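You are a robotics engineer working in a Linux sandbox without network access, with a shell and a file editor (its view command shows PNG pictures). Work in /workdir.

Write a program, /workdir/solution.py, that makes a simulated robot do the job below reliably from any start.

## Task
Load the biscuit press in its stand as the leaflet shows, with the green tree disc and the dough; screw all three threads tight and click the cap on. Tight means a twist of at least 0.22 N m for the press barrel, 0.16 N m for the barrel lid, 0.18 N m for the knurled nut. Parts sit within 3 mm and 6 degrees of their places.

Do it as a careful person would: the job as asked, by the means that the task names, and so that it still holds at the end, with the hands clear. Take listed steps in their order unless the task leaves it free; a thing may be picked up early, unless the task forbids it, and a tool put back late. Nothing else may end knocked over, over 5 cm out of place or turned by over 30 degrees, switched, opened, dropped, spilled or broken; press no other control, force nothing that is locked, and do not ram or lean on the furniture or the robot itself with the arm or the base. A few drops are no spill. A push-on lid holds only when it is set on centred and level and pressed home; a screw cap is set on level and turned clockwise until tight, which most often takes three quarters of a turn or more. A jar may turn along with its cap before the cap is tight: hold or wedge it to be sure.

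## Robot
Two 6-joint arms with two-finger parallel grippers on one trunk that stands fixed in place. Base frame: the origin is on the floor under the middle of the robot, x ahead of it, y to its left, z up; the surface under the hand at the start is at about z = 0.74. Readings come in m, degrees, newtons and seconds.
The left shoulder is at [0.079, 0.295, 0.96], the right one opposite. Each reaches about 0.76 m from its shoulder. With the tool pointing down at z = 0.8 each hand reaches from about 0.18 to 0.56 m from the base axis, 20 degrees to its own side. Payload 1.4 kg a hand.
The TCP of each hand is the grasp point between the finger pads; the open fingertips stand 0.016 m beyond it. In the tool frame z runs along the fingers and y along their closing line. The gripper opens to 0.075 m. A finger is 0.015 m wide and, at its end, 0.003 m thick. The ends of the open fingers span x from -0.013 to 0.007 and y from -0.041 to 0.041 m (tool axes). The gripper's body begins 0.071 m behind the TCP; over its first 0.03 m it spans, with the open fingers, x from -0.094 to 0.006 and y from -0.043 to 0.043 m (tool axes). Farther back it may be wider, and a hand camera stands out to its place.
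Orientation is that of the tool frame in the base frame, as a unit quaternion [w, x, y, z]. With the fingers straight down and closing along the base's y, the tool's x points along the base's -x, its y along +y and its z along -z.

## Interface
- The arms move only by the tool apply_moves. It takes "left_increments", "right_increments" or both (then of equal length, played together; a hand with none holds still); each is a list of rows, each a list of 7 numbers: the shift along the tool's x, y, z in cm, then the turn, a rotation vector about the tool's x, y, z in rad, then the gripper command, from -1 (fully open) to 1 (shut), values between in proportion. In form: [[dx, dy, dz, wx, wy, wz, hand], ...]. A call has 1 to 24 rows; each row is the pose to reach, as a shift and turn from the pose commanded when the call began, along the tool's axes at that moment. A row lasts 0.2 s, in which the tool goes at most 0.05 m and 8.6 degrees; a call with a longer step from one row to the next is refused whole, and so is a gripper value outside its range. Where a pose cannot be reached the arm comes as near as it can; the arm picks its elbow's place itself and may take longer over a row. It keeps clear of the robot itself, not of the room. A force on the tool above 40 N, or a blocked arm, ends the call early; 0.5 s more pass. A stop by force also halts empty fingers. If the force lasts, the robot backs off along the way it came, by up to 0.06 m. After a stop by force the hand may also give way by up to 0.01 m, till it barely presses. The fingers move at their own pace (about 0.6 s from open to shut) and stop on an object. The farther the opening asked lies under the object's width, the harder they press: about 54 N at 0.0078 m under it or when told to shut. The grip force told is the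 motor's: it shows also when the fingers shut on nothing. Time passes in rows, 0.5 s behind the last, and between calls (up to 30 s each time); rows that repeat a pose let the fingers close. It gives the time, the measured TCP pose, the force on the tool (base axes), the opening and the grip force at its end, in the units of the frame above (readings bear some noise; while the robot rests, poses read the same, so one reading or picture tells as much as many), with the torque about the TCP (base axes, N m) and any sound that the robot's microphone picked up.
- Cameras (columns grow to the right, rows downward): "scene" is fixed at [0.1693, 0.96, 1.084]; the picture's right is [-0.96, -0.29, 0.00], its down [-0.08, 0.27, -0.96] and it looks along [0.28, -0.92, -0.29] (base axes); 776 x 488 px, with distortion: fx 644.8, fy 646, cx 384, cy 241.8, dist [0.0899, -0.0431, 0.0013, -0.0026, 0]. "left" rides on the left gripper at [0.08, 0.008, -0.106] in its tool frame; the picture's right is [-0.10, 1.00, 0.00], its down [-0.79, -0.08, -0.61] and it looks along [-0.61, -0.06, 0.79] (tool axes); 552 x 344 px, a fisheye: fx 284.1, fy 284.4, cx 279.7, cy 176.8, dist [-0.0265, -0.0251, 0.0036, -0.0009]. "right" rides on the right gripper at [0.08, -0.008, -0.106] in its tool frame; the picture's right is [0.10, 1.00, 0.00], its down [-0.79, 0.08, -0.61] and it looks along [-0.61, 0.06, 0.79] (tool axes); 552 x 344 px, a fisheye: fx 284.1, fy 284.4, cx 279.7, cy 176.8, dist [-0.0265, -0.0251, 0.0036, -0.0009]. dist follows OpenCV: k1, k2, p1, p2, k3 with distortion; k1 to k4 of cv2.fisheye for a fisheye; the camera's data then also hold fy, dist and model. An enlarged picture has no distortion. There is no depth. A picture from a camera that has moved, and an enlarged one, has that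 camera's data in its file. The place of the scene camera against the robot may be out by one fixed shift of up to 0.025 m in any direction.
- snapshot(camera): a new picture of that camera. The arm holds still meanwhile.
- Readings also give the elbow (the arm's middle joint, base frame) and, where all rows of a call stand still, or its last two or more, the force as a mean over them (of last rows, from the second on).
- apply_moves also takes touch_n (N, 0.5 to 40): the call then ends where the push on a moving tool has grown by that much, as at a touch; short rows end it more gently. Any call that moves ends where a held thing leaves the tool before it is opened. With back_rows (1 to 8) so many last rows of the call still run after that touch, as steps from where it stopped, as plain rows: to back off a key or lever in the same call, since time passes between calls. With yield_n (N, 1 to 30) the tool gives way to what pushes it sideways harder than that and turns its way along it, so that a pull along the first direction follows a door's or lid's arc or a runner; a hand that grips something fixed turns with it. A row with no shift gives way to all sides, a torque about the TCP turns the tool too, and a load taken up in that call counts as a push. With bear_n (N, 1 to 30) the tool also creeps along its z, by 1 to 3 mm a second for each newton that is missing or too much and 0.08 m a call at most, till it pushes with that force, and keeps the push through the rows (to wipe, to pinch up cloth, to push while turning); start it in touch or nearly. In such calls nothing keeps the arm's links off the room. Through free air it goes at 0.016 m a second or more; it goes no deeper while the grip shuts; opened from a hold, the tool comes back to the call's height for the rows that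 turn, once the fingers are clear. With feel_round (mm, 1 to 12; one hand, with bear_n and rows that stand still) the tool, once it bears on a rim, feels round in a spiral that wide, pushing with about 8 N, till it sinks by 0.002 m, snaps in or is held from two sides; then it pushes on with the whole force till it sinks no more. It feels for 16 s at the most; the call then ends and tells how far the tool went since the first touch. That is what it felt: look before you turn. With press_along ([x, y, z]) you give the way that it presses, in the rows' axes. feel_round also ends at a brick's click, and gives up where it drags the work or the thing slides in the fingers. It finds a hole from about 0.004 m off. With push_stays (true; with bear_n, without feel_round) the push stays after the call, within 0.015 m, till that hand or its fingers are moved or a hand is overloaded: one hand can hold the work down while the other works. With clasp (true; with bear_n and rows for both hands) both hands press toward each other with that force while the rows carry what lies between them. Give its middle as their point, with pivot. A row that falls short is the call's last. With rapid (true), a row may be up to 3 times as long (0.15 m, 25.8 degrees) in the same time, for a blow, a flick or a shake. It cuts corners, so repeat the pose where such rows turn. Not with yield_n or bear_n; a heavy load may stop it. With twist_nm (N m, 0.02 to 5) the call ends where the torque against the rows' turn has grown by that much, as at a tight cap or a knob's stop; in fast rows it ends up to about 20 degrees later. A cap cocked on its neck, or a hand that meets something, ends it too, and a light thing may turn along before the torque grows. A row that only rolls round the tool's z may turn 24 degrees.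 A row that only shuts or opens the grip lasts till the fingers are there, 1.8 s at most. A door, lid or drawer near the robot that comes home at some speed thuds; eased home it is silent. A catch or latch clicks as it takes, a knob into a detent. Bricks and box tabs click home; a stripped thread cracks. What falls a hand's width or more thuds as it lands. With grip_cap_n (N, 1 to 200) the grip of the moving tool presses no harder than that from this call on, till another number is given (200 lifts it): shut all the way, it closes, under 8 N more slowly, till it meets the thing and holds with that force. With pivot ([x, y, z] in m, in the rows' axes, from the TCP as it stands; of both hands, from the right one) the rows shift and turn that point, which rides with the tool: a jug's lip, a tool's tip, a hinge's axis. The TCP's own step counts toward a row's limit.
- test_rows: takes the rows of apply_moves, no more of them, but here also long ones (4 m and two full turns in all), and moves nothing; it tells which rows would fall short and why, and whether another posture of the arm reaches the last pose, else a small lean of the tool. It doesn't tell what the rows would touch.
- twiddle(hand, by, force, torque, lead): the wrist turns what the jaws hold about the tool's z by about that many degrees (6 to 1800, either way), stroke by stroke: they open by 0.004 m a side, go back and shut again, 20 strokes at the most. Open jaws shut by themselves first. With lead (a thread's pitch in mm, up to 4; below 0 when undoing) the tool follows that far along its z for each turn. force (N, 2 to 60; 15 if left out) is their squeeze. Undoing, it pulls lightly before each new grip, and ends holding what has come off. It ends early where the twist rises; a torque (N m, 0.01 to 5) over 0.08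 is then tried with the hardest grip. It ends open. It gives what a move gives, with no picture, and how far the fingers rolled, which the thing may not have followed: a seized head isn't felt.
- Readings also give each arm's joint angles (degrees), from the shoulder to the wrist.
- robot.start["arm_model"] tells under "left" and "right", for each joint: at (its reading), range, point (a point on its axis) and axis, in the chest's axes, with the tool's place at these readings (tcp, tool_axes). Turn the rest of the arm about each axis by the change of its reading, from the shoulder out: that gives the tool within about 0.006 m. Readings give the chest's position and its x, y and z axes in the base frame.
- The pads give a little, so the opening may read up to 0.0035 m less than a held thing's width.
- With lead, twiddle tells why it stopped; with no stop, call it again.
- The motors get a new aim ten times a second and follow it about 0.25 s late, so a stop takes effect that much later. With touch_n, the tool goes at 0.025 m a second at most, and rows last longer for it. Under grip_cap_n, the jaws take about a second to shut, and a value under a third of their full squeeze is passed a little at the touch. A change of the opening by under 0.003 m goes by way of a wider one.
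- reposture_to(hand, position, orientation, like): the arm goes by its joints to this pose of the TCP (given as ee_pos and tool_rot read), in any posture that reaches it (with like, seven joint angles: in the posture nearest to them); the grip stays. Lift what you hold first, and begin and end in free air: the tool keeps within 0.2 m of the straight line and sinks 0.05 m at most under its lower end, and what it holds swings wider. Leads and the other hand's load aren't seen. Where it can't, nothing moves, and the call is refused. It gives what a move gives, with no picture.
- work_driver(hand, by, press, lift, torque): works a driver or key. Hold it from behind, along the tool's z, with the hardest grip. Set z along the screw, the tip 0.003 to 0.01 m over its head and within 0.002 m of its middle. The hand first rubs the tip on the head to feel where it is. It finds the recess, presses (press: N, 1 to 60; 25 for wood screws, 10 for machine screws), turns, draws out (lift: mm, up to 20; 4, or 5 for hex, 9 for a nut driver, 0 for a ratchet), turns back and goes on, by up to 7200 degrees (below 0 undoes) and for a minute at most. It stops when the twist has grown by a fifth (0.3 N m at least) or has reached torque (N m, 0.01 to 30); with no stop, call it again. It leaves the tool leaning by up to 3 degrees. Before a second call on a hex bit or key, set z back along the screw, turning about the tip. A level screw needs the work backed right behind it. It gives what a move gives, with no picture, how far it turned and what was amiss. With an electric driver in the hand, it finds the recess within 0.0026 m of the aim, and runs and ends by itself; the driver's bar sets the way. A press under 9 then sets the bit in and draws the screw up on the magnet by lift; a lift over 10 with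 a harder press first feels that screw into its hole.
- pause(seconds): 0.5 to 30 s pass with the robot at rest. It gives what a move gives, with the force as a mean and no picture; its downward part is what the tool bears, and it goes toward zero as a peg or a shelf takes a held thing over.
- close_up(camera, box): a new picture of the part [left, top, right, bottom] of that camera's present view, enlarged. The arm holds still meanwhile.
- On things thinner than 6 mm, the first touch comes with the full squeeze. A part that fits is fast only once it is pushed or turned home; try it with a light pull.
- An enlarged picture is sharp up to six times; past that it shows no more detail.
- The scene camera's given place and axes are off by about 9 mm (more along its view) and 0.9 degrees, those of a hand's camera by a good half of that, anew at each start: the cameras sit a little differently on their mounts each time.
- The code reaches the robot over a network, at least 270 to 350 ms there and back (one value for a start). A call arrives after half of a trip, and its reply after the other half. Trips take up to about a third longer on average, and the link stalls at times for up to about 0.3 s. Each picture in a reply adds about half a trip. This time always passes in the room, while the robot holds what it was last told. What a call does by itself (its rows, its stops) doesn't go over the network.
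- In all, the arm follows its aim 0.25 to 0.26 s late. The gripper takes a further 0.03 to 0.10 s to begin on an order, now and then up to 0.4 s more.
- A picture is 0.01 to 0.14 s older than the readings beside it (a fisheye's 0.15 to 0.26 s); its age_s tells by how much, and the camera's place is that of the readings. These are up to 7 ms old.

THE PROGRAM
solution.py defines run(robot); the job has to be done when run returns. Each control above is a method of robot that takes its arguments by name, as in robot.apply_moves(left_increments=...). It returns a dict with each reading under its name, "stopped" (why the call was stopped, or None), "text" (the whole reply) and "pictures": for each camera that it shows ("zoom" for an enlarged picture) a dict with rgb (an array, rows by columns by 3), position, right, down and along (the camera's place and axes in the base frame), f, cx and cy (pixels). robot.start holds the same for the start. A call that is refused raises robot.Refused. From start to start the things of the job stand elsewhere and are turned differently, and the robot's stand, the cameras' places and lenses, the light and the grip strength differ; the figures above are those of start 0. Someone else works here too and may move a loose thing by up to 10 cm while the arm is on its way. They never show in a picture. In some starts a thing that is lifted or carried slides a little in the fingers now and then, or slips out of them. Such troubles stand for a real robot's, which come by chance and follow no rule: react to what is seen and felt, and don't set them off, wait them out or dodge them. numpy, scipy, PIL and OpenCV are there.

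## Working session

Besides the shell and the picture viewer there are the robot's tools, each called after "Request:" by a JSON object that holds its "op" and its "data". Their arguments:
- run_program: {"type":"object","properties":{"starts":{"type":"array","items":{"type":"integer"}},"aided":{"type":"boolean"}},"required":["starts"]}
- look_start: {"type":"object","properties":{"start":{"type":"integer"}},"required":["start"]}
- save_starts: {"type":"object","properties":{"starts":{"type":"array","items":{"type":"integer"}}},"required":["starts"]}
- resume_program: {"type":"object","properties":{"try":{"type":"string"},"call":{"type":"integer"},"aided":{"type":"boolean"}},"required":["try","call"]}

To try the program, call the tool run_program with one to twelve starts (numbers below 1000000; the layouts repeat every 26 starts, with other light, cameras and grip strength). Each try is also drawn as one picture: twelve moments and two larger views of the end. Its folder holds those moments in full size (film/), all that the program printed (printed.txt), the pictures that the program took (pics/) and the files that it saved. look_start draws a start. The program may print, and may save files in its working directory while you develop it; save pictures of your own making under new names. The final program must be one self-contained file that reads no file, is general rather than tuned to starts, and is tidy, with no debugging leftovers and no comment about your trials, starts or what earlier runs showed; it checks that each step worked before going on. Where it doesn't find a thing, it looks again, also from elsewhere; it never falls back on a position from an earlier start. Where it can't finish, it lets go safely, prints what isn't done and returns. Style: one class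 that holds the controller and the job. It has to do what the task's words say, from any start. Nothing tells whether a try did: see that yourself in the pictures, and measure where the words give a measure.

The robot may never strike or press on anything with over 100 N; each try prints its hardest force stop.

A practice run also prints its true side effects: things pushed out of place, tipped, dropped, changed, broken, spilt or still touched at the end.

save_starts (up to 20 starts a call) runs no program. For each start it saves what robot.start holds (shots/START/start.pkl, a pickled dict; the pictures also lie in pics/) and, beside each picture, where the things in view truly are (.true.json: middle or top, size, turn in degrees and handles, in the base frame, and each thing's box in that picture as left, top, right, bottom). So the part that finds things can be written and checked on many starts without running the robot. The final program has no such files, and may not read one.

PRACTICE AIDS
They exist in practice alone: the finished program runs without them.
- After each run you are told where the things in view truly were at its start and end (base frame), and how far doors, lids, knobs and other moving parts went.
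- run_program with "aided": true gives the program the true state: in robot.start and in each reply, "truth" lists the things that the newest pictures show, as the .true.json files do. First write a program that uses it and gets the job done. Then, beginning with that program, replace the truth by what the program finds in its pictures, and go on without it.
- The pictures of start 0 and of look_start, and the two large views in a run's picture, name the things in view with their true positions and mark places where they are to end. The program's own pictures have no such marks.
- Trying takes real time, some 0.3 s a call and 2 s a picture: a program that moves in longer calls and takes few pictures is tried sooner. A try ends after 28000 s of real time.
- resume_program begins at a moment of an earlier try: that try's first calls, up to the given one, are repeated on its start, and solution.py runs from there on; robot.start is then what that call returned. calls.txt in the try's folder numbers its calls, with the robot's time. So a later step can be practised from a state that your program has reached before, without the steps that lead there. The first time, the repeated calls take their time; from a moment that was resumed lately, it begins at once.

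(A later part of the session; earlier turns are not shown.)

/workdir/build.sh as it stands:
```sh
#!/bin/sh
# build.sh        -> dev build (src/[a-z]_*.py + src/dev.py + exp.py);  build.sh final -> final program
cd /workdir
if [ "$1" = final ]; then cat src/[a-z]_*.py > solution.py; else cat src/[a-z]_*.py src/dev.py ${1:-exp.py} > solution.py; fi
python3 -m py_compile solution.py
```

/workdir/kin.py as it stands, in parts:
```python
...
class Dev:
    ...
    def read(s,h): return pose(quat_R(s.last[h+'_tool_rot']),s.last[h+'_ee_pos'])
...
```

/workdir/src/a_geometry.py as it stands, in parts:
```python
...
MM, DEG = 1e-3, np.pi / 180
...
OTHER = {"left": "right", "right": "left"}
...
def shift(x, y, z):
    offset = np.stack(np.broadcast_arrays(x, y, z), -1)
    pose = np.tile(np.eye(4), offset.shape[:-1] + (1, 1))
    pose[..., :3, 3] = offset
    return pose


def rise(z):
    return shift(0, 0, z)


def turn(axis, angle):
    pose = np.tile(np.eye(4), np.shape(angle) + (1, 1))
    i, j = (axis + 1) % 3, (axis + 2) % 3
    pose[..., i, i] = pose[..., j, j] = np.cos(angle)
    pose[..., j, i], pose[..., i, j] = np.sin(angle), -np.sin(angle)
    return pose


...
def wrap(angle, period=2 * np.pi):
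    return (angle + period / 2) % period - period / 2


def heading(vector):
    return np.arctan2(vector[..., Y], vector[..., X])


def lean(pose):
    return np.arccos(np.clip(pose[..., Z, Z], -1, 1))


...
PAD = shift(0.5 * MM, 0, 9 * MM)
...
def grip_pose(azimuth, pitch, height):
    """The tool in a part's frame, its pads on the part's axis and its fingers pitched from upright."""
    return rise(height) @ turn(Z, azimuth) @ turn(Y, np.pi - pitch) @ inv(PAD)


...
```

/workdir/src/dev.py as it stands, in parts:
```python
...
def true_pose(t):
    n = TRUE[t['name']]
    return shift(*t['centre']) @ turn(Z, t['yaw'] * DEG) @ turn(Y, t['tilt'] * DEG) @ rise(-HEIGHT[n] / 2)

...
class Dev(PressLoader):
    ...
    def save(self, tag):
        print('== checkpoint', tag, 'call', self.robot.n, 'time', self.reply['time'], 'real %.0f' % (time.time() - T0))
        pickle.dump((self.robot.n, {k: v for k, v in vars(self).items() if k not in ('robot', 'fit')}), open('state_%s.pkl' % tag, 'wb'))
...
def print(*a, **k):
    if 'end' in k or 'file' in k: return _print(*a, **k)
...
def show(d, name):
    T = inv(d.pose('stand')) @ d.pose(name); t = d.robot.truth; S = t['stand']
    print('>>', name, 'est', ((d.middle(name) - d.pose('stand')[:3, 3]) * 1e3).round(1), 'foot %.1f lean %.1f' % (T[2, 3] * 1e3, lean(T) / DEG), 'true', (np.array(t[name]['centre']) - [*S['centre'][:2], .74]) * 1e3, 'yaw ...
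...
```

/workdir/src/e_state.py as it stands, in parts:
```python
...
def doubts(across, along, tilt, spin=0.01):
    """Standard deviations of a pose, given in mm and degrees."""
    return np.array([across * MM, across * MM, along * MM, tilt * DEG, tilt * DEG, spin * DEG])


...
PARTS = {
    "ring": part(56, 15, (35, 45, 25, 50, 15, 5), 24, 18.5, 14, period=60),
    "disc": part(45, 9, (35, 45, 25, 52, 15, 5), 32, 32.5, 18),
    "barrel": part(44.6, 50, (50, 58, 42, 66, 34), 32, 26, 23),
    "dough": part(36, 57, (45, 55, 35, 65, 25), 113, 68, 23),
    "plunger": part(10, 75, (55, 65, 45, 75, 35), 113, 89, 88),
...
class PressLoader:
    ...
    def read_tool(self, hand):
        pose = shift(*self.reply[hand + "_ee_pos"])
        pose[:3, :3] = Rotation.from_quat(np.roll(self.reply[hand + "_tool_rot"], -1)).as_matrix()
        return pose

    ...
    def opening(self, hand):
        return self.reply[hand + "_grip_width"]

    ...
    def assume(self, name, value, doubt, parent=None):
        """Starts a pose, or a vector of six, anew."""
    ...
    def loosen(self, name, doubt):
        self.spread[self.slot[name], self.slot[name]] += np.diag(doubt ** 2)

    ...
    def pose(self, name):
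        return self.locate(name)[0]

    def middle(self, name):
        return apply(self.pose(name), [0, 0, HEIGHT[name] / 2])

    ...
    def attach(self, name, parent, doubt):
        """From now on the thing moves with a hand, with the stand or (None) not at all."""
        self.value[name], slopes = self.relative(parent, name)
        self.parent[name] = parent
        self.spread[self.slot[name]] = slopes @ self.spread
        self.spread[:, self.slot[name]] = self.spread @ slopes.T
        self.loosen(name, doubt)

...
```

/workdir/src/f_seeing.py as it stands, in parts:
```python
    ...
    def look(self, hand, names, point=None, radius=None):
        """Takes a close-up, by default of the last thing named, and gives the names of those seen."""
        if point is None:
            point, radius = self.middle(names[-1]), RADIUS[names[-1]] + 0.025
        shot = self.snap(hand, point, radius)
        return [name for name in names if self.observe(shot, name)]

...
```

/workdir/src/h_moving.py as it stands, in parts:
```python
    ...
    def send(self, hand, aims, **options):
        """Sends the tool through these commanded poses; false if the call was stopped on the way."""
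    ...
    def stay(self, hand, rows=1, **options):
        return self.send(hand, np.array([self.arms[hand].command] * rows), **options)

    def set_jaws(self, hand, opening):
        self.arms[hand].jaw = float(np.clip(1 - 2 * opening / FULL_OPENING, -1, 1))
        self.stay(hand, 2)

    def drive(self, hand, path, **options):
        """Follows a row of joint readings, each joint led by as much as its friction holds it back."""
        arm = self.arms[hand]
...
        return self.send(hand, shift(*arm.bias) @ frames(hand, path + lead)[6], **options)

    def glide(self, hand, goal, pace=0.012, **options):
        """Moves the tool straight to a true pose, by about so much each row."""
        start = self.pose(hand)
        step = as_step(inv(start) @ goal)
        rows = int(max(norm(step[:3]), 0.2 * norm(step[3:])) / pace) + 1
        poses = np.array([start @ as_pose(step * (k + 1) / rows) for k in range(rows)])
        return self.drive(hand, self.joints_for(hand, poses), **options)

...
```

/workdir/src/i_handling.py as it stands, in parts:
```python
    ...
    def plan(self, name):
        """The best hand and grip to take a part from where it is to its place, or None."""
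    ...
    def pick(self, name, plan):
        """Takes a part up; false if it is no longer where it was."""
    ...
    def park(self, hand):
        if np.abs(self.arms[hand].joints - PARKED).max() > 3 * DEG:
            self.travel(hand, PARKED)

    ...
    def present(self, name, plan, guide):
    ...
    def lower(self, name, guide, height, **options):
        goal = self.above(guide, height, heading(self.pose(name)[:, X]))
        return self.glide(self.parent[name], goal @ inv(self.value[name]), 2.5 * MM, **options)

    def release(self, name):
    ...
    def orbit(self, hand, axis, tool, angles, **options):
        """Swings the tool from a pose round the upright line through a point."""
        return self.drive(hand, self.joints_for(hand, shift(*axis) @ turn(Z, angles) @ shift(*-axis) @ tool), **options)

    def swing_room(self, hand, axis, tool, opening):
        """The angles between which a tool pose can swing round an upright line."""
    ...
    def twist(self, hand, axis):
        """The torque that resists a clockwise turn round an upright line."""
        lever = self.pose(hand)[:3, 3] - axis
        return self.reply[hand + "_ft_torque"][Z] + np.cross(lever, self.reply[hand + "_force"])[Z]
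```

```bash
cd /workdir && cat src/c_edges.py src/e_state.py src/f_seeing.py
```

```text
# ----------------------------------------------------------------------- fitting meshes to edges

def project(points, shot):
    return points[..., :2] / points[..., 2:] * shot.focal + shot.centre


def fisheye(points, lens):
    off_axis = norm(points[..., :2], axis=-1, keepdims=True) + 1e-9
    angle = np.arctan2(off_axis, points[..., 2:])
    bent = angle * np.polyval([*lens["dist"][::-1], 1], np.minimum(angle, 1.3) ** 2)
    return points[..., :2] / off_axis * bent * [lens["f"], lens["fy"]] + [lens["cx"], lens["cy"]]


def shadow_cones(mesh, pose):
    """For each face turned to the camera, the planes round the space that it hides."""
    corners = apply(pose, mesh.faces)
    planes = np.cross(corners[:, [1, 2, 0]], corners[:, [2, 0, 1]])
    volume = (planes[:, 0] * corners[:, 0]).sum(1)
    facing = volume < -1e-14
    return (planes[facing] / volume[facing, None, None]).transpose(1, 0, 2).astype(np.float32)


def hidden(points, cones):
    a, b, c = cones @ points.T.astype(np.float32)
    return ((a >= 0) & (b >= 0) & (c >= 0) & (a + b + c > 1 + 0.7 * MM / points[:, Z])).any(0)


def outline(mesh, pose, shot, blockers=None, count=260):
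    """Points along the edges of a mesh that show in a shot, with their pixels and outward normals."""
    to_eye = inv(pose)[:3, 3] - mesh.edges[:, 0]
    one, other = (to_eye * mesh.one).sum(1) > 0, (to_eye * mesh.other).sum(1) > 0
    shown = np.flatnonzero((one != other) | (one & mesh.sharp))
    ends = apply(pose, mesh.edges[shown])
    ends[..., Z] = np.maximum(ends[..., Z], 0.02)
    along = np.diff(project(ends, shot), axis=1)[:, 0]
    length = norm(along, axis=1) + 1e-9
    total = np.cumsum(length)
    marks = np.arange(0.5, total[-1], max(2, total[-1] / count))
    k = np.searchsorted(total, marks)
    share = ((total[k] - marks) / length[k])[:, None]
    points = ends[k, 0] * share + ends[k, 1] * (1 - share)
    pixels = project(points, shot)
    normals = along[k, ::-1] * [1, -1] / length[k, None]
    outward = project(points + 1e-4 * (mesh.one + mesh.other)[shown[k]] @ pose[:3, :3].T, shot) - pixels
    normals[(outward * normals).sum(1) < 0] *= -1
    aside = np.c_[normals, np.zeros(len(k))] * points[:, 2:] / shot.focal
    seen = ((pixels > 4) & (pixels < np.array(shot.image.shape[1::-1]) - 5)).all(1)
    seen[seen] = ~hidden((points + 0.4 * aside)[seen], shadow_cones(mesh, pose))
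    for offset in (-3, 3) if blockers is not None else ():
        seen[seen] = ~hidden((points + offset * aside)[seen], blockers)
    return Record(points=apply(inv(pose), points[seen]), pixels=pixels[seen], normals=normals[seen])


def edge_peaks(image, line, reach):
    """Offsets and strengths of the four best edges across each point of an outline."""
    pitch = 0.5 if reach < 8 else 1
    offsets = np.arange(-reach - 1, reach + 1.01, pitch)
    profile = 0
    for slide in (-1.5, 0, 1.5):
        start = line.pixels + slide * line.normals[:, ::-1] * [1, -1]
        pixels = (start[:, None] + offsets[:, None] * line.normals[:, None]).astype(np.float32)
        profile += cv2.remap(image, pixels, None, cv2.INTER_CUBIC, borderMode=cv2.BORDER_REPLICATE) / 3
    slope = norm(profile[:, 2:] - profile[:, :-2], axis=2) / (2 * pitch)
    before, middle, after = slope[:, :-2], slope[:, 1:-1], slope[:, 2:]
    strength = np.where((middle >= before) & (middle > after), middle, 0)
    place = offsets[2:-2] + pitch / 2 * (before - after) / np.minimum(before - 2 * middle + after, -1e-6)
    best = np.argsort(-strength, 1)[:, :4]
    return np.take_along_axis(place, best, 1), np.take_along_axis(strength, best, 1)


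def edge_maps(shot, cell):
    """Coarse maps of how well an edge runs in each of eight directions."""
    if cell not in shot.maps:
        smooth = cv2.GaussianBlur(shot.image, (0, 0), 1)
        dx, dy = cv2.Sobel(smooth, -1, 1, 0) / 8, cv2.Sobel(smooth, -1, 0, 1) / 8
        xx, yy, xy = (dx * dx).sum(2), (dy * dy).sum(2), (dx * dy).sum(2)
        power = xx + yy + 1e-6
        shot.maps[cell] = []
        for angle in np.arange(8, dtype=np.float32) * np.pi / 4:
            match = np.clip(((xx - yy) * np.cos(angle) + 2 * xy * np.sin(angle)) / power, 0, 1)
            score = cv2.dilate(match * match * match * power / (power + 36), np.ones((2 * cell + 1,) * 2))
            shot.maps[cell].append(cv2.GaussianBlur(score, (0, 0), 0.7 * cell)[::cell, ::cell].copy())
    return shot.maps[cell]


def best_swing(line, shot, reach):
    """The turn about the camera, up to so many pixels, that lays an outline best on the edges."""
    cell = 4
    cells = int(reach / cell) + 1
    size = 2 * cells + 1
    votes = np.zeros((size, size), np.float32)
    direction = np.round(heading(line.normals) / (np.pi / 8)).astype(int) % 8
    for k, score in enumerate(edge_maps(shot, cell)):
        score = np.pad(score, cells + 1)
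        for x, y in np.round(line.pixels[direction == k] / cell).astype(int) + 1:
            votes += score[y:y + size, x:x + size]
    slide = (np.array(np.unravel_index(votes.argmax(), votes.shape))[::-1] - cells) * cell
    a, b = (np.append(line.pixels.mean(0) + offset - shot.centre, shot.focal) for offset in (0, slide))
    return as_pose([0, 0, 0, *np.cross(a, b) / norm(a) / norm(b)])


def fit_edges(mesh, expected, spread, shot, blockers=None, start=None):
    """Fits a mesh near its expected pose in the camera's frame; spread is that pose's covariance."""
    prior = inv(spread)
    pose = expected if start is None else start
    fit = Record(pose=pose, score=0, line=outline(mesh, pose, shot, blockers))
    if len(fit.line.points) < 25:
        return fit
    slopes = pixel_slopes(fit.line, pose, shot)
    doubt = 3.5 * np.sqrt((slopes @ spread * slopes).sum(1).max())
    if doubt > 12 and start is None:
        pose = best_swing(fit.line, shot, min(doubt, 250)) @ pose
    for reach in (16, 8, 4, 3) if doubt > 8 else (8, 4, 3):
        line = outline(mesh, pose, shot, blockers)
        if len(line.points) < 25:
            return fit
        places, strength = edge_peaks(shot.image, line, reach)
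        quality = strength ** 2 / (strength ** 2 + 16) * np.sqrt(strength / (strength.max(1, keepdims=True) + 1e-6))
        for width in reach * np.array([0.7, 0.5, 0.35, 0.25, 0.2, 0.2]):
            moved = ((project(apply(pose, line.points), shot) - line.pixels) * line.normals).sum(1)
            misses = places - moved[:, None]
            weights = quality / (1 + (misses / width) ** 2) ** 2
            chosen = np.arange(len(moved)), weights.argmax(1)
            slopes = pixel_slopes(line, pose, shot)
            weighted = slopes.T * weights[chosen] * 0.2 / width ** 2
            pull = weighted @ misses[chosen] - prior @ as_step(inv(expected) @ pose)
            pose = pose @ as_pose(np.linalg.solve(weighted @ slopes + prior, pull))
    step = as_step(inv(expected) @ pose)
    return Record(pose=pose, score=weights[chosen].mean(), line=line, weights=weights[chosen], step=step,
                  information=weighted @ slopes, surprise=step @ prior @ step)


def pixel_slopes(line, pose, shot):
    """How far each outline point moves along its normal, in pixels, for a small step of the pose."""
    points = apply(pose, line.points)
    slope = np.c_[line.normals, -(line.normals * points[:, :2]).sum(1) / points[:, Z]] * shot.focal / points[:, 2:]
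    slope = slope @ pose[:3, :3]
    return np.c_[slope, np.cross(line.points, slope)]


# ---------------------------------------------------------------------------------------- the job

FRICTION = np.array([0.15, 0.55, 0.35, 0.33, 0.25, 0.3]) * DEG
PLAY = 0.06 * DEG


def doubts(across, along, tilt, spin=0.01):
    """Standard deviations of a pose, given in mm and degrees."""
    return np.array([across * MM, across * MM, along * MM, tilt * DEG, tilt * DEG, spin * DEG])


def part(width, grip, pitches, entry, release, seat, period=0, sides=(0,)):
    """How a part is held and where it goes. Heights are in mm: the grip's above the part's foot,
    the others are those of that foot above the table. A period of 0 degrees means round."""
    azimuths = np.add.outer(np.arange(0, 360, period or 10), sides).ravel() * DEG
    return Record(width=width * MM, grip=grip * MM, pitches=np.array(pitches) * DEG, entry=entry * MM,
                  release=release * MM, seat=seat * MM, period=period * DEG, azimuths=azimuths)


PARTS = {
    "ring": part(56, 15, (35, 45, 25, 50, 15, 5), 24, 18.5, 14, period=60),
    "disc": part(45, 9, (35, 45, 25, 52, 15, 5), 32, 32.5, 18),
    "barrel": part(44.6, 50, (50, 58, 42, 66, 34), 32, 26, 23),
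    "dough": part(36, 57, (45, 55, 35, 65, 25), 113, 68, 23),
    "plunger": part(10, 75, (55, 65, 45, 75, 35), 113, 89, 88),
    "lid": part(17.6, 27, (52, 56, 48), 223, 104, 101),
    "bar": part(37.8, 11, (48, 51, 44), 223, 118, 116, period=180, sides=(-25, -12, 0, 12, 25)),
    "nut": part(32.4, 11, (48, 51, 44), 223, 130, 125),
    "cap": part(38, 19, (45, 52, 38), 223, 208, 208),
}


class PressLoader:
    def __init__(self, robot):
        self.robot, self.reply = robot, robot.start
        self.value, self.parent, self.slot = {}, {}, {}
        self.spread = np.zeros((0, 0))
        self.things, self.arms = [], {}
        self.random = np.random.default_rng(0)
        for hand in HANDS:
            lens, tool = robot.start["pictures"][hand], self.read_tool(hand)
            mount = inv(tool) @ self.read_camera(lens)
            self.arms[hand] = Record(lens=lens, mount=mount, command=tool, joints=solve_joints(hand, tool),
                                     bias=np.zeros(3), jaw=-1.0)
            for i, axis in enumerate(JOINT_AXES):
                doubt = doubts(0.7, 0.7, 0.2, 0.2)
                doubt[3 + axis] = (1.2 if i < 3 else 3.5) * DEG
                self.assume((hand, i), np.eye(4), doubt)
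            self.assume((hand, "camera"), mount, doubts(4, 4, 0.4, 0.4), hand)
            self.assume((hand, "sag"), np.array([0, 3, 3, 30, 20, 0]) * DEG / 100,
                        np.array([1, 4, 4, 12, 12, 10]) * DEG / 100)
            self.assume((hand, "play"), np.zeros(6), np.full(6, PLAY))

    # ------------------------------------------------------------------------------- readings

    def read_tool(self, hand):
        pose = shift(*self.reply[hand + "_ee_pos"])
        pose[:3, :3] = Rotation.from_quat(np.roll(self.reply[hand + "_tool_rot"], -1)).as_matrix()
        return pose

    @staticmethod
    def read_camera(picture):
        pose = shift(*picture["position"])
        pose[:3, :3] = Rotation.from_matrix(np.c_[picture["right"], picture["down"], picture["along"]]).as_matrix()
        return pose

    def opening(self, hand):
        return self.reply[hand + "_grip_width"]

    def note_tool(self, hand, tool):
        """Takes in a reading of the tool; the joints' play is forgotten as they move."""
        arm, joints = self.arms[hand], solve_joints(hand, tool)
        kept, slot = np.exp(-np.abs(joints - arm.joints).max() / (8 * DEG)), self.slot[hand, "play"]
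        self.value[hand, "play"] *= kept
        self.spread[slot] *= kept
        self.spread[:, slot] *= kept
        self.loosen((hand, "play"), np.full(6, PLAY * np.sqrt(1 - kept ** 2)))
        arm.joints = joints

    # ----------------------------------------------------------------------------- the filter

    def assume(self, name, value, doubt, parent=None):
        """Starts a pose, or a vector of six, anew."""
        if name not in self.slot:
            self.slot[name] = slice(len(self.spread), len(self.spread) + 6)
            self.spread = np.pad(self.spread, (0, 6))
        if name in SOLIDS and name not in self.things:
            self.things.append(name)
        self.value[name], self.parent[name] = value, parent
        self.spread[self.slot[name]] = self.spread[:, self.slot[name]] = 0
        self.loosen(name, doubt)

    def loosen(self, name, doubt):
        self.spread[self.slot[name], self.slot[name]] += np.diag(doubt ** 2)

    def true_frames(self, hand, joints):
        give = self.value[hand, "sag"] * gravity_loads(hand, joints) + self.value[hand, "play"]
        return frames(hand, joints + give, [self.value[hand, i] for i in range(6)])

    def joints_for(self, hand, tool):
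        """The joint readings at which the tool truly has this pose."""
        joints = wanted = solve_joints(hand, tool)
        for _ in range(4):
            joints = joints + wanted - solve_joints(hand, self.true_frames(hand, joints)[6])
        return joints

    def locate(self, name):
        """A pose in the base frame, and how it moves with the filter's state."""
        slopes = np.zeros((6, len(self.spread)))
        if name is None:
            return np.eye(4), slopes
        if name in HANDS:
            joints = self.arms[name].joints
            chain, screws = self.true_frames(name, joints), slopes[:, self.slot[name, "play"]]
            for i, (axis, sign) in enumerate(zip(JOINT_AXES, joint_signs(name))):
                slopes[:, self.slot[name, i]] = motion = adjoint(chain[i])
                screws[:, i] = sign * motion[:, 3 + axis]
            slopes[:, self.slot[name, "sag"]] = screws * gravity_loads(name, joints)
            return chain[6], slopes
        pose, slopes = self.locate(self.parent[name])
        pose = pose @ self.value[name]
        slopes[:, self.slot[name]] = adjoint(pose)
        return pose, slopes

    def pose(self, name):
        return self.locate(name)[0]

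    def middle(self, name):
        return apply(self.pose(name), [0, 0, HEIGHT[name] / 2])

    def relative(self, origin, name):
        """A pose in another's frame, and how it steps in its own axes with the filter's state."""
        (base, base_slopes), (pose, slopes) = self.locate(origin), self.locate(name)
        return inv(base) @ pose, adjoint(inv(pose)) @ (slopes - base_slopes)

    def attach(self, name, parent, doubt):
        """From now on the thing moves with a hand, with the stand or (None) not at all."""
        self.value[name], slopes = self.relative(parent, name)
        self.parent[name] = parent
        self.spread[self.slot[name]] = slopes @ self.spread
        self.spread[:, self.slot[name]] = self.spread @ slopes.T
        self.loosen(name, doubt)

    def learn(self, slopes, spread, step, information):
        """Updates the state from a pose that had this spread and was then refined by this step."""
        gain = np.linalg.solve(spread, slopes @ self.spread).T
        self.spread -= gain @ (spread - inv(inv(spread) + information)) @ gain.T
        self.spread = (self.spread + self.spread.T) / 2
        for name, value in self.value.items():
            change = gain[self.slot[name]] @ step
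            self.value[name] = value + change if value.ndim == 1 else value @ as_pose(change)

    # --------------------------------------------------------------------------------- seeing

    def close_up(self, hand, box):
        picture = self.robot.close_up(camera=hand, box=[int(edge) for edge in box])["pictures"]["zoom"]
        tool = self.read_camera(picture) @ inv(self.arms[hand].mount)
        self.note_tool(hand, tool)
        return Record(hand=hand, tool=tool, rgb=picture["rgb"], focal=picture["f"], maps={},
                      centre=np.array([picture["cx"], picture["cy"]]) - 0.5,
                      image=cv2.GaussianBlur(picture["rgb"].astype(np.float32), (0, 0), 0.7),
                      fingers={side: fingers_mesh(self.opening(side)) for side in HANDS})

    def snap(self, hand, point, radius):
        """A close-up of a ball round a point."""
        lens = self.arms[hand].lens
        local = apply(inv(self.pose((hand, "camera"))), point)
        half = np.clip(lens["f"] * radius / norm(local), 46, 165)
        middle = np.clip(fisheye(local, lens), half, np.array(lens["rgb"].shape[1::-1]) - 1 - half)
        return self.close_up(hand, [*middle - half, *middle + half])

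    def blockers(self, shot, name, pose):
        """The shadows of all that may hide a thing at this pose in the camera's frame."""
        eye = inv(self.pose((shot.hand, "camera")))
        meshes = []
        for hand in HANDS:
            tool = eye @ self.pose(hand)
            meshes += [(PALM, tool)] + [(shot.fingers[hand], tool)] * (hand != name)
        if name not in HANDS:
            target = apply(pose, [0, 0, HEIGHT[name] / 2])
            for other in self.things:
                if other != name and other in MESHES:
                    place = eye @ self.pose(other)
                    middle = apply(place, [0, 0, HEIGHT[other] / 2])
                    if norm(middle - target * norm(middle) / norm(target)) < RADIUS[name] + RADIUS[other]:
                        meshes.append((MESHES[other], place))
        return np.concatenate([shadow_cones(*mesh) for mesh in meshes], 1)

    def match(self, shot, name):
        """Fits a thing, or a hand's fingers, where the filter expects it in a shot."""
        pose, slopes = self.relative((shot.hand, "camera"), name)
        ray = inv(pose)[:3, 3]
        spread = slopes @ self.spread @ slopes.T + np.diag(doubts(0.15, 0.2, 0.2, 0.2) ** 2)
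        spread[:3, :3] += np.outer(ray, ray) * (0.002 if name in ("stand", *HANDS) else 0.008) ** 2
        mesh = shot.fingers[name] if name in HANDS else MESHES[name]
        fit = fit_edges(mesh, pose, spread, shot, self.blockers(shot, name, pose))
        fit.slopes, fit.spread = slopes, spread
        return fit

    def observe(self, shot, name):
        """Learns from a thing in a shot, and tells whether it was seen where it was expected."""
        fit = self.match(shot, name)
        seen = fit.score > 0.4 and fit.surprise < 40
        if seen:
            self.learn(fit.slopes, fit.spread, fit.step, fit.information)
        return seen

    def look(self, hand, names, point=None, radius=None):
        """Takes a close-up, by default of the last thing named, and gives the names of those seen."""
        if point is None:
            point, radius = self.middle(names[-1]), RADIUS[names[-1]] + 0.025
        shot = self.snap(hand, point, radius)
        return [name for name in names if self.observe(shot, name)]

    def viewpoints(self, hand, point, distances, elevations, ignore=(), rolls=(0,)):
        """Postures from which a hand's camera has a point in plain view between the open fingers."""
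        swing, distance, elevation, roll, nod = grid(np.arange(-70, 71, 14) * DEG, distances,
                                                     np.array(elevations) * DEG, np.array(rolls) * DEG,
                                                     np.array([6, 18]) * DEG)
        azimuth = heading(point - shoulder(hand)) + swing
        mount = self.value[hand, "camera"]
        squint = np.arctan2(-mount[X, Z], mount[Z, Z]) - nod
        eye = shift(*point) @ turn(Z, azimuth) @ turn(Y, np.pi / 2 + elevation) @ rise(-distance)
        joints = self.joints_for(hand, eye @ turn(Z, roll) @ turn(Y, squint) @ shift(*-mount[:3, 3]))
        k = np.flatnonzero(joint_room(joints) > 4 * DEG)
        k = k[self.gaps(hand, joints[k]).min(-1) > 0.03]
        sight = point + (eye[k, None, :3, 3] - point) * np.linspace(0.25, 0.9, 12)[:, None]
        free = clearance(sight, 0, self.obstacles(hand, ignore))[:, 1:].min(-1)
        return Record(joints=joints[k], azimuth=azimuth[k], swing=swing[k], elevation=elevation[k],
                      distance=distance[k], roll=roll[k], blocked=np.clip(1 - free / 0.025, 0, 3))

    def view(self, hand, point, distance, elevation, swing=0, roll=0, ignore=()):
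        """Brings a camera as near as it can to looking at a point in the given way (in degrees)."""
        views = self.viewpoints(hand, point, distance + np.array([0, 0.05, 0.12, 0.2]), range(15, 76, 12), ignore,
                                sorted({0, roll}))
        cost = (np.abs(views.swing - swing * DEG) + np.abs(views.elevation - elevation * DEG) + views.blocked
                + np.abs(views.roll - roll * DEG) + 4 * views.distance)
        return any(self.travel(hand, views.joints[k]) for k in np.argsort(cost)[:3])

    def calibrate_fingers(self, hand):
        """Finds how the camera sits on the hand from the fingers' outlines."""
        for opening in (0.03, 0.055):
            self.set_jaws(hand, opening)
            self.look(hand, [hand], apply(self.pose(hand), [0, 0, -0.02]), 0.055)
        self.set_jaws(hand, FULL_OPENING)

    def calibrate_arm(self, hand):
        """Finds an arm's errors from several views of the stand."""
        for style in ((0.33, 45, 0, 0), (0.3, 40, 35, -30), (0.28, 65, 0, 30), (0.3, 40, -35, 30), (0.28, 25, 0, -20)):
            if self.view(hand, self.middle("stand"), *style, ignore=["stand"]):
                self.look(hand, ["stand"])
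```

```bash
cd /workdir && cat src/h_moving.py src/i_handling.py src/j_job.py src/dev.py exp.py; cat shw.py mont.py
```

```text
    # --------------------------------------------------------------------------------- moving

    def send(self, hand, aims, **options):
        """Sends the tool through these commanded poses; false if the call was stopped on the way."""
        arm = self.arms[hand]
        for first in range(0, len(aims), 24):
            batch = aims[first:first + 24]
            rows = np.c_[as_step(inv(arm.command) @ batch) * [100, 100, 100, 1, 1, 1], [arm.jaw] * len(batch)]
            self.reply = self.robot.apply_moves(**{hand + "_increments": rows.round(6).tolist()}, **options)
            self.note_tool(hand, self.read_tool(hand))
            arm.command = batch[-1]
            if self.reply["stopped"] or "out of reach" in self.reply["text"]:
                arm.command = shift(*arm.bias) @ self.read_tool(hand)
                return False
        return True

    def stay(self, hand, rows=1, **options):
        return self.send(hand, np.array([self.arms[hand].command] * rows), **options)

    def set_jaws(self, hand, opening):
        self.arms[hand].jaw = float(np.clip(1 - 2 * opening / FULL_OPENING, -1, 1))
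        self.stay(hand, 2)

    def drive(self, hand, path, **options):
        """Follows a row of joint readings, each joint led by as much as its friction holds it back."""
        arm = self.arms[hand]
        lead = FRICTION * np.clip(np.diff(np.r_[[arm.joints], path], axis=0) / (0.15 * DEG), -1, 1)
        return self.send(hand, shift(*arm.bias) @ frames(hand, path + lead)[6], **options)

    def glide(self, hand, goal, pace=0.012, **options):
        """Moves the tool straight to a true pose, by about so much each row."""
        start = self.pose(hand)
        step = as_step(inv(start) @ goal)
        rows = int(max(norm(step[:3]), 0.2 * norm(step[3:])) / pace) + 1
        poses = np.array([start @ as_pose(step * (k + 1) / rows) for k in range(rows)])
        return self.drive(hand, self.joints_for(hand, poses), **options)

    def settle(self, hand, name, goal, within=MM):
        """Lowers the free tool until it, or the thing that it holds, rests at a true pose. Coming
        from above each time, the joints' friction always acts alike and can be made up for."""
        tool = goal @ inv(self.pose(name)) @ self.pose(hand)
        path = self.joints_for(hand, rise(np.array([6, 6, 3, 0]) * MM) @ tool)
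        miss = (goal - self.pose(name))[:3, 3]
        for gain in (0.85, 0.5, 0.35):
            if norm(miss * [1, 1, 0.6]) < within:
                break
            self.drive(hand, path)
            miss = (goal - self.pose(name))[:3, 3]
            self.arms[hand].bias = np.clip(self.arms[hand].bias + gain * miss, -0.015, 0.015)

    def held(self, hand):
        return [name for name in self.things if self.parent[name] == hand]

    def solids(self, ignore=()):
        return [(self.pose(name), solid) for name in self.things if name not in ignore
                for solid in SOLIDS[name]] + ROBOT_BODY

    def obstacles(self, hand, ignore=()):
        other = self.true_frames(OTHER[hand], self.arms[OTHER[hand]].joints)
        return self.solids([*ignore, *self.held(hand)]) + arm_solids(other)

    def gaps(self, hand, joints, opening=FULL_OPENING, solids=None):
        """For each posture, the gaps that the arm and its load leave to the table and the obstacles."""
        balls = hand_balls(opening)
        for name in self.held(hand) if solids is None else ():
            points = apply(self.value[name], MESHES[name].edges[::14, 0])
            balls = np.r_[balls, np.c_[points, np.zeros(len(points))]]
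        return arm_gaps(self.true_frames(hand, joints), balls, solids or self.obstacles(hand))

    def route(self, hand, stops):
        """Rows of joint readings through some postures, each row short enough for the arm."""
        path = []
        for start, end in zip(stops, stops[1:]):
            tools = frames(hand, np.linspace(start, end, 9))[6]
            steps = 8 * as_step(inv(tools[:-1]) @ tools[1:])
            rows = max(norm(steps[:, :3], axis=1).max() / 0.03, norm(steps[:, 3:], axis=1).max() / (5.8 * DEG))
            path += list(np.linspace(start, end, int(rows) + 2)[1:])

    def travel(self, hand, goal):
        """Goes through free air to a posture; false if there is no way."""
        start = self.arms[hand].joints
        up, back = np.array([0, -1, 0, 1, 0, 0]) * DEG, np.array([0, -2, 1.3, 0.7, 0, 0]) * DEG
        detours = [[]] + [vias for lift in (6 * up, 6 * back, 14 * up, 14 * back, 26 * up)
                          for vias in ([start + lift], [goal + lift], [start + lift, goal + lift])]
        detours += [[np.r_[start[0], PARKED[1:]], np.r_[goal[0], PARKED[1:]]]]
        detours += [[(start + goal) / 2 + 12 * back + self.random.normal(0, 20 * DEG, 6)] for _ in range(30)]
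        opening, best = self.opening(hand), (np.inf, None)
        ends = self.gaps(hand, np.array([start, goal]), opening)
        for tried, vias in enumerate(detours):
            path = self.route(hand, [start, *(np.clip(via, *JOINT_LIMITS) for via in vias), goal])
            fine = np.linspace(np.r_[[start], path[:-1]], path, 2, endpoint=False, axis=1).reshape(-1, 6)
            gained = np.arange(len(fine))[:, None] * 1.5 * MM
            wanted = np.minimum(np.minimum(ends[0] + gained, ends[1] + gained[::-1]) - 3 * MM, 0.03)
            gaps = self.gaps(hand, fine, opening)
            lack = max((wanted - gaps).max(), 0)
            if (gaps > np.minimum(wanted - 3 * MM, 5 * MM)).all() and lack < best[0]:
                best = lack, path
            if best[0] <= tried * 0.5 * MM:
                break
        return best[1] is not None and self.drive(hand, best[1])

    # ------------------------------------------------------------------------- handling parts

    def rate(self, hand, tools, opening, solids):
        """How cramped each tool pose is; infinite where it is out of reach or touches something."""
        joints = self.joints_for(hand, tools)
        room = joint_room(joints)
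        cost = np.full(len(tools), np.inf)
        k = np.flatnonzero(room > DEG)
        gaps = self.gaps(hand, joints[k], opening, solids)
        cost[k] = (2 * (np.clip(1 - gaps / 0.025, 0, 1) ** 2).sum(-1) + np.clip(1 - room[k] / (20 * DEG), 0, 1) ** 2
                   + 0.1 * ((joints[k] - JOINT_ZEROS)[:, 4:] ** 2).sum(1) + np.where(gaps.min(-1) > 0, 0, np.inf))
        return cost

    def plan(self, name):
        """The best hand and grip to take a part from where it is to its place, or None."""
        spec, source, stand = PARTS[name], self.pose(name), self.pose("stand")
        place = stand @ turn(Z, 90 * DEG * (name == "bar"))
        rank, azimuth = grid(np.arange(len(spec.pitches)), spec.azimuths)
        grips = grip_pose(azimuth, spec.pitches[rank], spec.grip)
        alike = rank[:, None] == rank
        if spec.period:
            alike &= np.abs(wrap(azimuth[:, None] - azimuth, spec.period)) < DEG
        opening, solids, best = min(spec.width + 0.02, FULL_OPENING), self.solids([name]), None
        for hand in HANDS:
            take = sum(self.rate(hand, tools, opening, solids)
                       for tools in (source @ grips, source @ grips @ rise(-0.04), rise(0.04) @ source @ grips))
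            put = sum(self.rate(hand, place @ rise(z) @ grips, opening, solids)
                      for z in (spec.entry + 0.015, spec.release + 2 * MM))
            cost = np.where(alike, take[:, None] + put + 0.3 * rank, np.inf)
            i, j = np.unravel_index(cost.argmin(), cost.shape)
            if cost[i, j] < (best.cost if best else np.inf):
                best = Record(cost=cost[i, j], hand=hand, grip=grips[i], opening=opening,
                              yaw=heading(place[:, X]) + azimuth[j] - azimuth[i])
        return best

    def pick(self, name, plan):
        """Takes a part up; false if it is no longer where it was."""
        hand = plan.hand
        self.park(OTHER[hand])
        self.arms[hand].jaw = -1
        for offset in (rise(-0.04), None):
            tool = self.pose(name) @ plan.grip
            if offset is None:
                self.arms[hand].jaw = 1 - 2 * plan.opening / FULL_OPENING
                self.glide(hand, rise(0.006) @ tool)
            else:
                self.travel(hand, self.joints_for(hand, rise(0.03) @ tool @ offset))
            if not self.look(hand, [name]):
                return False
        self.settle(hand, hand, self.pose(name) @ plan.grip, 1.3 * MM)
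        self.set_jaws(hand, 0)
        self.attach(name, hand, doubts(1.2, 0.7, 1.2, 2 if PARTS[name].period else 0.01))
        self.glide(hand, rise(0.04) @ self.pose(hand))
        return True

    def park(self, hand):
        if np.abs(self.arms[hand].joints - PARKED).max() > 3 * DEG:
            self.travel(hand, PARKED)

    def watch(self, hand, point):
        """Sets a hand's camera to see a point from the side while the other hand works there."""
        views = self.viewpoints(hand, point, [0.27, 0.32, 0.38, 0.45], [8, 18, 28, 40, 55], self.mounted())
        working = heading(self.pose(OTHER[hand])[:, Z])
        cost = (np.cos(views.azimuth - working) ** 2 + np.abs(views.elevation - 25 * DEG) + views.blocked
                + 4 * views.distance)
        return any(self.travel(hand, views.joints[k]) for k in np.argsort(cost)[:3])

    def mounted(self):
        return ["stand"] + [name for name in PARTS if self.parent.get(name) == "stand"]

    def above(self, guide, height, yaw):
        """An upright pose on the axis of a thing, this high above the table."""
        axis = self.pose(guide)
        along = (self.pose("stand")[Z, 3] + height - axis[Z, 3]) / axis[Z, Z]
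        return shift(*apply(axis, [0, 0, along])) @ turn(Z, yaw)

    def present(self, name, plan, guide):
        hand, spec = plan.hand, PARTS[name]
        self.travel(hand, self.joints_for(hand, self.above(guide, spec.entry + 0.015, plan.yaw) @ inv(self.value[name])))
        self.loosen(name, doubts(0.5, 0.5, 0.5, 0.5 if spec.period else 0))
        self.watch(OTHER[hand], self.pose(name)[:3, 3])
        for attempt in range(2):
            for side in (OTHER[hand], hand):
                self.look(side, list(dict.fromkeys(["stand", guide, name])), self.pose(name)[:3, 3], 0.085)
            goal = self.above(guide, spec.entry + 3 * MM, plan.yaw)
            self.settle(hand, name, goal)

    def lower(self, name, guide, height, **options):
        goal = self.above(guide, height, heading(self.pose(name)[:, X]))
        return self.glide(self.parent[name], goal @ inv(self.value[name]), 2.5 * MM, **options)

    def release(self, name):
        hand = self.parent[name]
        self.attach(name, "stand", doubts(0, 0, 0))
        self.set_jaws(hand, PARTS[name].width + 0.016)
        yaw = heading(self.value[name][:, X])
        self.assume(name, rise(PARTS[name].seat) @ turn(Z, yaw), doubts(0.6, 2, 1, 2 if PARTS[name].period else 0.01), "stand")
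        self.glide(hand, self.pose(hand) @ rise(-0.045))
        self.set_jaws(hand, FULL_OPENING)
        for side in (OTHER[hand], hand):
            self.look(side, self.mounted(), self.middle(name), 0.085)

    def orbit(self, hand, axis, tool, angles, **options):
        """Swings the tool from a pose round the upright line through a point."""
        return self.drive(hand, self.joints_for(hand, shift(*axis) @ turn(Z, angles) @ shift(*-axis) @ tool), **options)

    def swing_room(self, hand, axis, tool, opening):
        """The angles between which a tool pose can swing round an upright line."""
        angles = np.arange(-100, 101, 5) * DEG
        joints = self.joints_for(hand, shift(*axis) @ turn(Z, angles) @ shift(*-axis) @ tool)
        gaps = self.gaps(hand, joints, opening, self.obstacles(hand, self.mounted()[1:])).min(-1)
        free = (joint_room(joints) > 3 * DEG) & (gaps > 0.012) & (np.abs(np.cos(joints[:, 4])) < 0.72)
        shut = angles[~free]
        return shut[shut < 0].max(initial=-105 * DEG) + 5 * DEG, shut[shut > 0].min(initial=105 * DEG) - 5 * DEG

    def twist(self, hand, axis):
        """The torque that resists a clockwise turn round an upright line."""
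        lever = self.pose(hand)[:3, 3] - axis
        return self.reply[hand + "_ft_torque"][Z] + np.cross(lever, self.reply[hand + "_force"])[Z]

    def load(self):
        pass


def run(robot):
    PressLoader(robot).load()


# ======================= development only =======================
import sys, time, pickle, traceback, os, glob
np.set_printoptions(suppress=True, linewidth=220, precision=2)
TRUE = {'filling stand': 'stand', 'disc ring': 'ring', 'tree disc': 'disc', 'chilled dough roll': 'dough', 'press plunger': 'plunger',
        'finger bar': 'bar', 'press barrel': 'barrel', 'barrel lid': 'lid', 'knurled nut': 'nut', 'push cap': 'cap', 'heart disc': 'heart',
        'star disc': 'star', 'dough coaster': 'coaster', 'biscuit press leaflet': 'leaflet'}
U = np.r_[[1e3] * 3, [1 / DEG] * 3]
def true_pose(t):
    n = TRUE[t['name']]
    return shift(*t['centre']) @ turn(Z, t['yaw'] * DEG) @ turn(Y, t['tilt'] * DEG) @ rise(-HEIGHT[n] / 2)

class Spy:
    def __init__(s, robot):
        s.r = robot; s.start = robot.start; s.Refused = robot.Refused; s.n = 0; s.truth = {}; s.rows = []; s.real = 0; s.take(robot.start); s.pics = 0
    def take(s, r):
        for t in r.get('truth') or []:
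            if t['name'] in TRUE: s.truth[TRUE[t['name']]] = t
    def __getattr__(s, name):
        def call(**kw):
            t0 = time.time(); r = getattr(s.r, name)(**kw); s.real += time.time() - t0; s.n += 1; s.take(r); s.pics += name == 'close_up'
            extra = [l for l in r['text'].split('\n') if not l.startswith(('left_', 'right_', 'time:', 'chest ', 'left joints allow', 'right joints allow'))]
            if name != 'close_up' and (extra or r['stopped']): print('   #%d' % s.n, name, '|'.join(extra), '' if not r['stopped'] or r['stopped'] in r['text'] else r['stopped'])
            return r
        return call

class Dev(PressLoader):
    verbose = False
    def __init__(self, robot):
        os.makedirs('d', exist_ok=True)
        if robot.start.get('time', 1) == 0: super().__init__(Spy(robot))
        else: self.robot = Spy(robot); self.restore('/workdir/runs/%s/state_%s.pkl' % RESUME)
    def send(self, hand, aims, **o):
        q0 = self.arms[hand].joints; ok = super().send(hand, aims, **o); a = self.arms[hand]
        self.robot.rows.append(dict(n=self.robot.n, hand=hand, q0=q0, aims=solve_joints(hand, aims), q=a.joints, o=o, by=sys._getframe(2).f_code.co_name, reply={k: v for k, v in self.reply.items() if k not in ('text', 'pictures', 'truth')}))
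        if self.verbose or not ok:
            print('   #%d' % self.robot.n, hand, len(aims), o, 'p', self.pose(hand)[:3, 3] * 1e3, 'lag', (aims[-1] - self.read_tool(hand))[:3, 3] * 1e3, 'F', self.reply[hand + '_force'], 'M', self.reply[hand + '_ft_torque'], 'w', self.opening(hand), self.reply[hand + '_grip_force'])
        return ok
    def close_up(self, hand, box):
        shot = super().close_up(hand, box); shot.n = self.robot.n; return shot
    def match(self, shot, name, *a, **k):
        fit = super().match(shot, name, *a, **k); self.fit = fit; return fit
    def observe(self, shot, name, *a, **k):
        ok = super().observe(shot, name, *a, **k); f = self.fit; t = self.robot.truth.get(name)
        if not hasattr(shot, 'fits'): print('\n   #%d%s' % (shot.n, shot.hand[0]), end='')
        print(' %s%s %.2f' % ('' if ok else 'MISS-', name, f.score) + ('/%.0f/%.1f' % (f.surprise, norm(f.step[:3]) * 1e3) if f.score else ''), end='')
        if not hasattr(shot, 'fits'): shot.fits = {}
        shot.fits[name] = dict(pose=f.pose, ok=ok, score=f.score, pixels=f.line.pixels, w=getattr(f, 'weights', np.zeros(len(f.line.pixels))))
        self.keep(shot)
        return ok
    def keep(self, shot):
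        if not os.path.exists('d/%04d.png' % shot.n): cv2.imwrite('d/%04d.png' % shot.n, shot.rgb[..., ::-1])
        pickle.dump(dict(hand=shot.hand, tool=shot.tool, focal=shot.focal, centre=shot.centre, fits=getattr(shot, 'fits', {}), camera=self.pose((shot.hand, 'camera')),
                         poses={n: self.pose(n) for n in self.things + list(HANDS)}, parent={n: self.parent[n] for n in self.things}, opening={h: self.opening(h) for h in HANDS}, truth=dict(self.robot.truth)), open('d/%04d.pkl' % shot.n, 'wb'))
    def save(self, tag):
        print('== checkpoint', tag, 'call', self.robot.n, 'time', self.reply['time'], 'real %.0f' % (time.time() - T0))
        pickle.dump((self.robot.n, {k: v for k, v in vars(self).items() if k not in ('robot', 'fit')}), open('state_%s.pkl' % tag, 'wb'))
    def restore(self, path):
        self.robot.n, d = pickle.load(open(path, 'rb')); vars(self).update(d)
        fs = [f for f in sorted(glob.glob(os.path.dirname(path) + '/d/*.pkl')) if int(f[-8:-4]) <= self.robot.n]
        if fs: self.robot.truth = pickle.load(open(fs[-1], 'rb'))['truth']
    def from_truth(self):
        for n, t in self.robot.truth.items():
            if n not in self.things: self.assume(n, true_pose(t), doubts(5, 0.3, 0.1, 3 if n in ('stand', 'ring', 'bar') else .01))

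_print = print
def print(*a, **k):
    if 'end' in k or 'file' in k: return _print(*a, **k)
    _print('\n' + ' '.join(map(str, a)), end='', flush=True)
def show(d, name):
    T = inv(d.pose('stand')) @ d.pose(name); t = d.robot.truth; S = t['stand']
    print('>>', name, 'est', ((d.middle(name) - d.pose('stand')[:3, 3]) * 1e3).round(1), 'foot %.1f lean %.1f' % (T[2, 3] * 1e3, lean(T) / DEG), 'true', (np.array(t[name]['centre']) - [*S['centre'][:2], .74]) * 1e3, 'yaw', t[name]['yaw'], 'tilt', t[name]['tilt'], 'stand', S['centre'][:2], S['yaw'])
T0 = time.time()
def run(robot):
    global T0
    T0 = time.time(); out = sys.stdout; sys.stdout = open('log.txt', 'w', buffering=1); d = Dev(robot)
    try: experiment(d)
    except Exception: traceback.print_exc(file=sys.stdout); print(traceback.format_exc()[-500:], file=out)
    pickle.dump(d.robot.rows, open('rows.pkl', 'wb'))
    print('calls', d.robot.n, 'pics', d.robot.pics, 'real %.0f' % (time.time() - T0), 'in calls %.0f' % d.robot.real, getattr(d, 'verdict', ''), file=out); sys.stdout = out

RESUME=('015_start0','barrel_down')
def experiment(d):
    h=d.p.hand;axis=d.pose('barrel')[:3,3];T=d.pose(h);lo,hi=d.swing_room(h,axis,T,.06);print(lo/DEG,hi/DEG);a=0;tot=0
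    cur=lambda:wrap(heading(d.pose(h)[:,Y])-heading(T[:,Y]))
    for k in range(16):
        z=d.pose(h)[2,3];T[2,3]=z
        ok=d.orbit(h,axis,rise(-.003)@T,np.arange(a,lo-1e-6,-4*DEG),twist_nm=.2);tot+=a-cur()
        print('stroke',k,ok,'tot %.0f dz %.2f twist %.3f'%(tot/DEG,(d.pose(h)[2,3]-z)*1e3,d.twist(h,axis)))
        if k%2==0 or not ok: d.loosen('barrel',doubts(1,1,1));d.look(OTHER[h],['stand','barrel']);show(d,'barrel')
        if not ok: break
        T[2,3]=d.pose(h)[2,3];d.set_jaws(h,.056);d.orbit(h,axis,T,np.linspace(lo,hi,int((hi-lo)/7/DEG)+2));a=hi;d.set_jaws(h,0);print('grip twist %.3f'%d.twist(h,axis),d.reply[h+'_force'])
    d.save('tight')
    for k in range(12):
        C=d.arms[h].command;P=shift(*(C@PAD)[:3,3]);d.send(h,P@turn(Z,-np.array([.5,1,1,1,1])*DEG)@inv(P)@C)
        print(k,'turned %.2f twist %.3f'%(cur()/DEG,d.twist(h,axis)),d.reply[h+'_force'],d.reply[h+'_ft_torque'])
        if k%4==3: d.look(OTHER[h],['stand','barrel']);show(d,'barrel')
    print(d.reply['text'])
"""shw.py RUN scale cols n1 n2 ... : shots with their fits -> v/a.png"""
import sys,pickle,cv2,numpy as np
from mont import mont
def draw(run,n,marks=True):
    im=cv2.imread(f'runs/{run}/d/{n:04d}.png')[...,::-1].copy();z=pickle.load(open(f'runs/{run}/d/{n:04d}.pkl','rb'))
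    for k,f in z['fits'].items() if marks else ():
        for u,w in zip(f['pixels'],f['w']): cv2.circle(im,tuple(np.round(u*8).astype(int)),5,((0,255,0) if f['ok'] else (255,255,0)) if w>.3 else(255,0,255),-1,cv2.LINE_AA,3)
    cv2.putText(im,f'{n} {z["hand"]}',(5,20),0,.6,(255,255,0),2);return im
if __name__=='__main__':
    mont([draw(sys.argv[1],abs(int(n)),int(n)>0) for n in sys.argv[4:]],'v/a.png',int(sys.argv[3]),float(sys.argv[2]))
import sys
from PIL import Image
def mont(files,out,cols=2,scale=1.0):
    ims=[Image.open(f).convert('RGB') if isinstance(f,str) else Image.fromarray(f) for f in files]
    if scale!=1: ims=[i.resize((int(i.width*scale),int(i.height*scale)),Image.LANCZOS) for i in ims]
    w=max(i.width for i in ims);h=max(i.height for i in ims)
    rows=(len(ims)+cols-1)//cols
    M=Image.new('RGB',(w*cols,h*rows))
    for k,i in enumerate(ims): M.paste(i,((k%cols)*w,(k//cols)*h))
    M.save(out)
if __name__=='__main__':
    mont(sys.argv[4:],sys.argv[1],int(sys.argv[2]),float(sys.argv[3]))
```

View /workdir/start0/pics/000_scene.png

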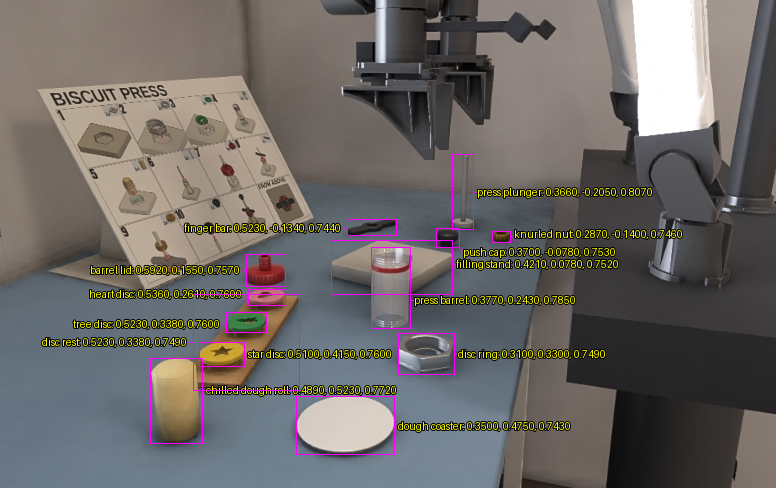

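```bash
cd /workdir && python3 - <<'E'
import re
p='src/h_moving.py';s=open(p).read()
s=s.replace('''                arm.command = shift(*arm.bias) @ self.read_tool(hand)
''','''                arm.command = self.read_tool(hand)
''')
s=s.replace('''        self.stay(hand, 2)
''','''        self.stay(hand)
''')
s=s.replace('''        return best[1] is not None and self.drive(hand, best[1])
''','''        self.arms[hand].bias *= 0
        return best[1] is not None and self.drive(hand, best[1])
''')
open(p,'w').write(s)
E
cat > exp.py <<'E'

RESUME=('015_start0','barrel_down')
def take(d,name,guide):
    for k in range(3):
        p=d.plan(name);print('plan',name,p and (p.hand,round(p.cost,2),round(180-lean(p.grip)/DEG)))
        if d.pick(name,p): break
        d.glide(p.hand,rise(.05)@d.pose(p.hand)@rise(-.03));d.park(p.hand);d.robot.snapshot(camera='scene');d.assume(name,true_pose(d.robot.truth[name]),doubts(5,.3,.1,3))
    print('width',d.opening(p.hand),d.reply[p.hand+'_grip_force']);d.p=p
    d.present(name,p,guide);show(d,name);return p
def screw(d,name,h,top,strokes=16):
    spec=PARTS[name];grip=inv(d.value[name]);pitch=np.pi-lean(grip);az=heading(d.pose(h)[:,Z]);tot=0
    d.attach(name,'stand',doubts(1,1,1))
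    for k in range(strokes):
        axis=d.pose('stand')[:3,3];foot=max(spec.seat,top-tot/(2*np.pi)*d.pitch)
        T=shift(*axis)@grip_pose(az,pitch,foot+spec.grip)
        cur=lambda:wrap(heading(d.pose(h)[:,Y])-heading(T[:,Y]))
        lo,hi=d.swing_room(h,axis,T,spec.width+.014);lo=max(lo,hi-120*DEG) if k else max(lo,-120*DEG)
        if k:
            d.set_jaws(h,spec.width+.012);d.arms[h].bias*=k>1;d.orbit(h,axis,T,np.linspace(cur(),hi,int((hi-cur())/7.3/DEG)+2)[1:])
            print('regrip miss',((d.pose(h)@PAD)[:3,3]-(T@PAD)[:3,3])*1e3);d.set_jaws(h,0)
        a=cur();z=d.pose(h)[2,3];w=d.opening(h)
        ok=d.orbit(h,axis,rise(-.004)@T,np.linspace(a,lo,int((a-lo)/5.01/DEG)+2)[1:],twist_nm=.2);tot+=a-cur()
        print('stroke',k,ok,'%.0f..%.0f tot %.0f dz %.2f twist %.3f w %.4f'%(hi/DEG,lo/DEG,tot/DEG,(d.pose(h)[2,3]-z)*1e3,d.twist(h,axis),w),d.reply[h+'_force'])
        if k%2==0 or not ok: d.loosen(name,doubts(.3,1.5,.5));d.loosen('stand',doubts(1,0,0,2));d.look(OTHER[h],['stand',name],d.middle('barrel'),.11);show(d,name)
        if not ok: break
    for k in range(3):
        C=d.arms[h].command;P=shift(*(C@PAD)[:3,3]);d.send(h,P@turn(Z,-np.arange(1,5)*DEG)@inv(P)@C)
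        print(k,'turned %.2f twist %.3f'%(cur()/DEG,d.twist(h,axis)),d.reply[h+'_force'],d.reply[h+'_ft_torque'])
    d.set_jaws(h,spec.width+.02);d.glide(h,d.pose(h)@rise(-.05));d.loosen('stand',doubts(2,0,0,6));d.look(OTHER[h],['stand',name],d.middle('barrel'),.11);show(d,name)
def experiment(d):
    d.verbose=False;h=d.p.hand;d.pitch=.003
    screw(d,'barrel',h,.0307);d.save('barrel')
    p=take(d,'dough','barrel');d.save('dough_over');d.verbose=True
    d.lower('dough','barrel',.1);d.lower('dough','barrel',PARTS['dough'].release);d.verbose=False;d.release('dough');show(d,'dough');d.save('dough')
    p=take(d,'plunger','barrel');d.save('plunger_over');d.verbose=True
    d.lower('plunger','barrel',.105);d.lower('plunger','barrel',PARTS['plunger'].release);d.verbose=False;d.release('plunger');show(d,'plunger');d.save('plunger')
E
./build.sh; cat runs/016_start0/printed.txt | tail -5; ls runs/016_start0
```

```text
calls 209 pics 10 real 181 in calls 180 
calls.txt
d
film
film.png
log.txt
pics
printed.txt
rows.pkl
solution.py
state_tight.pkl
```

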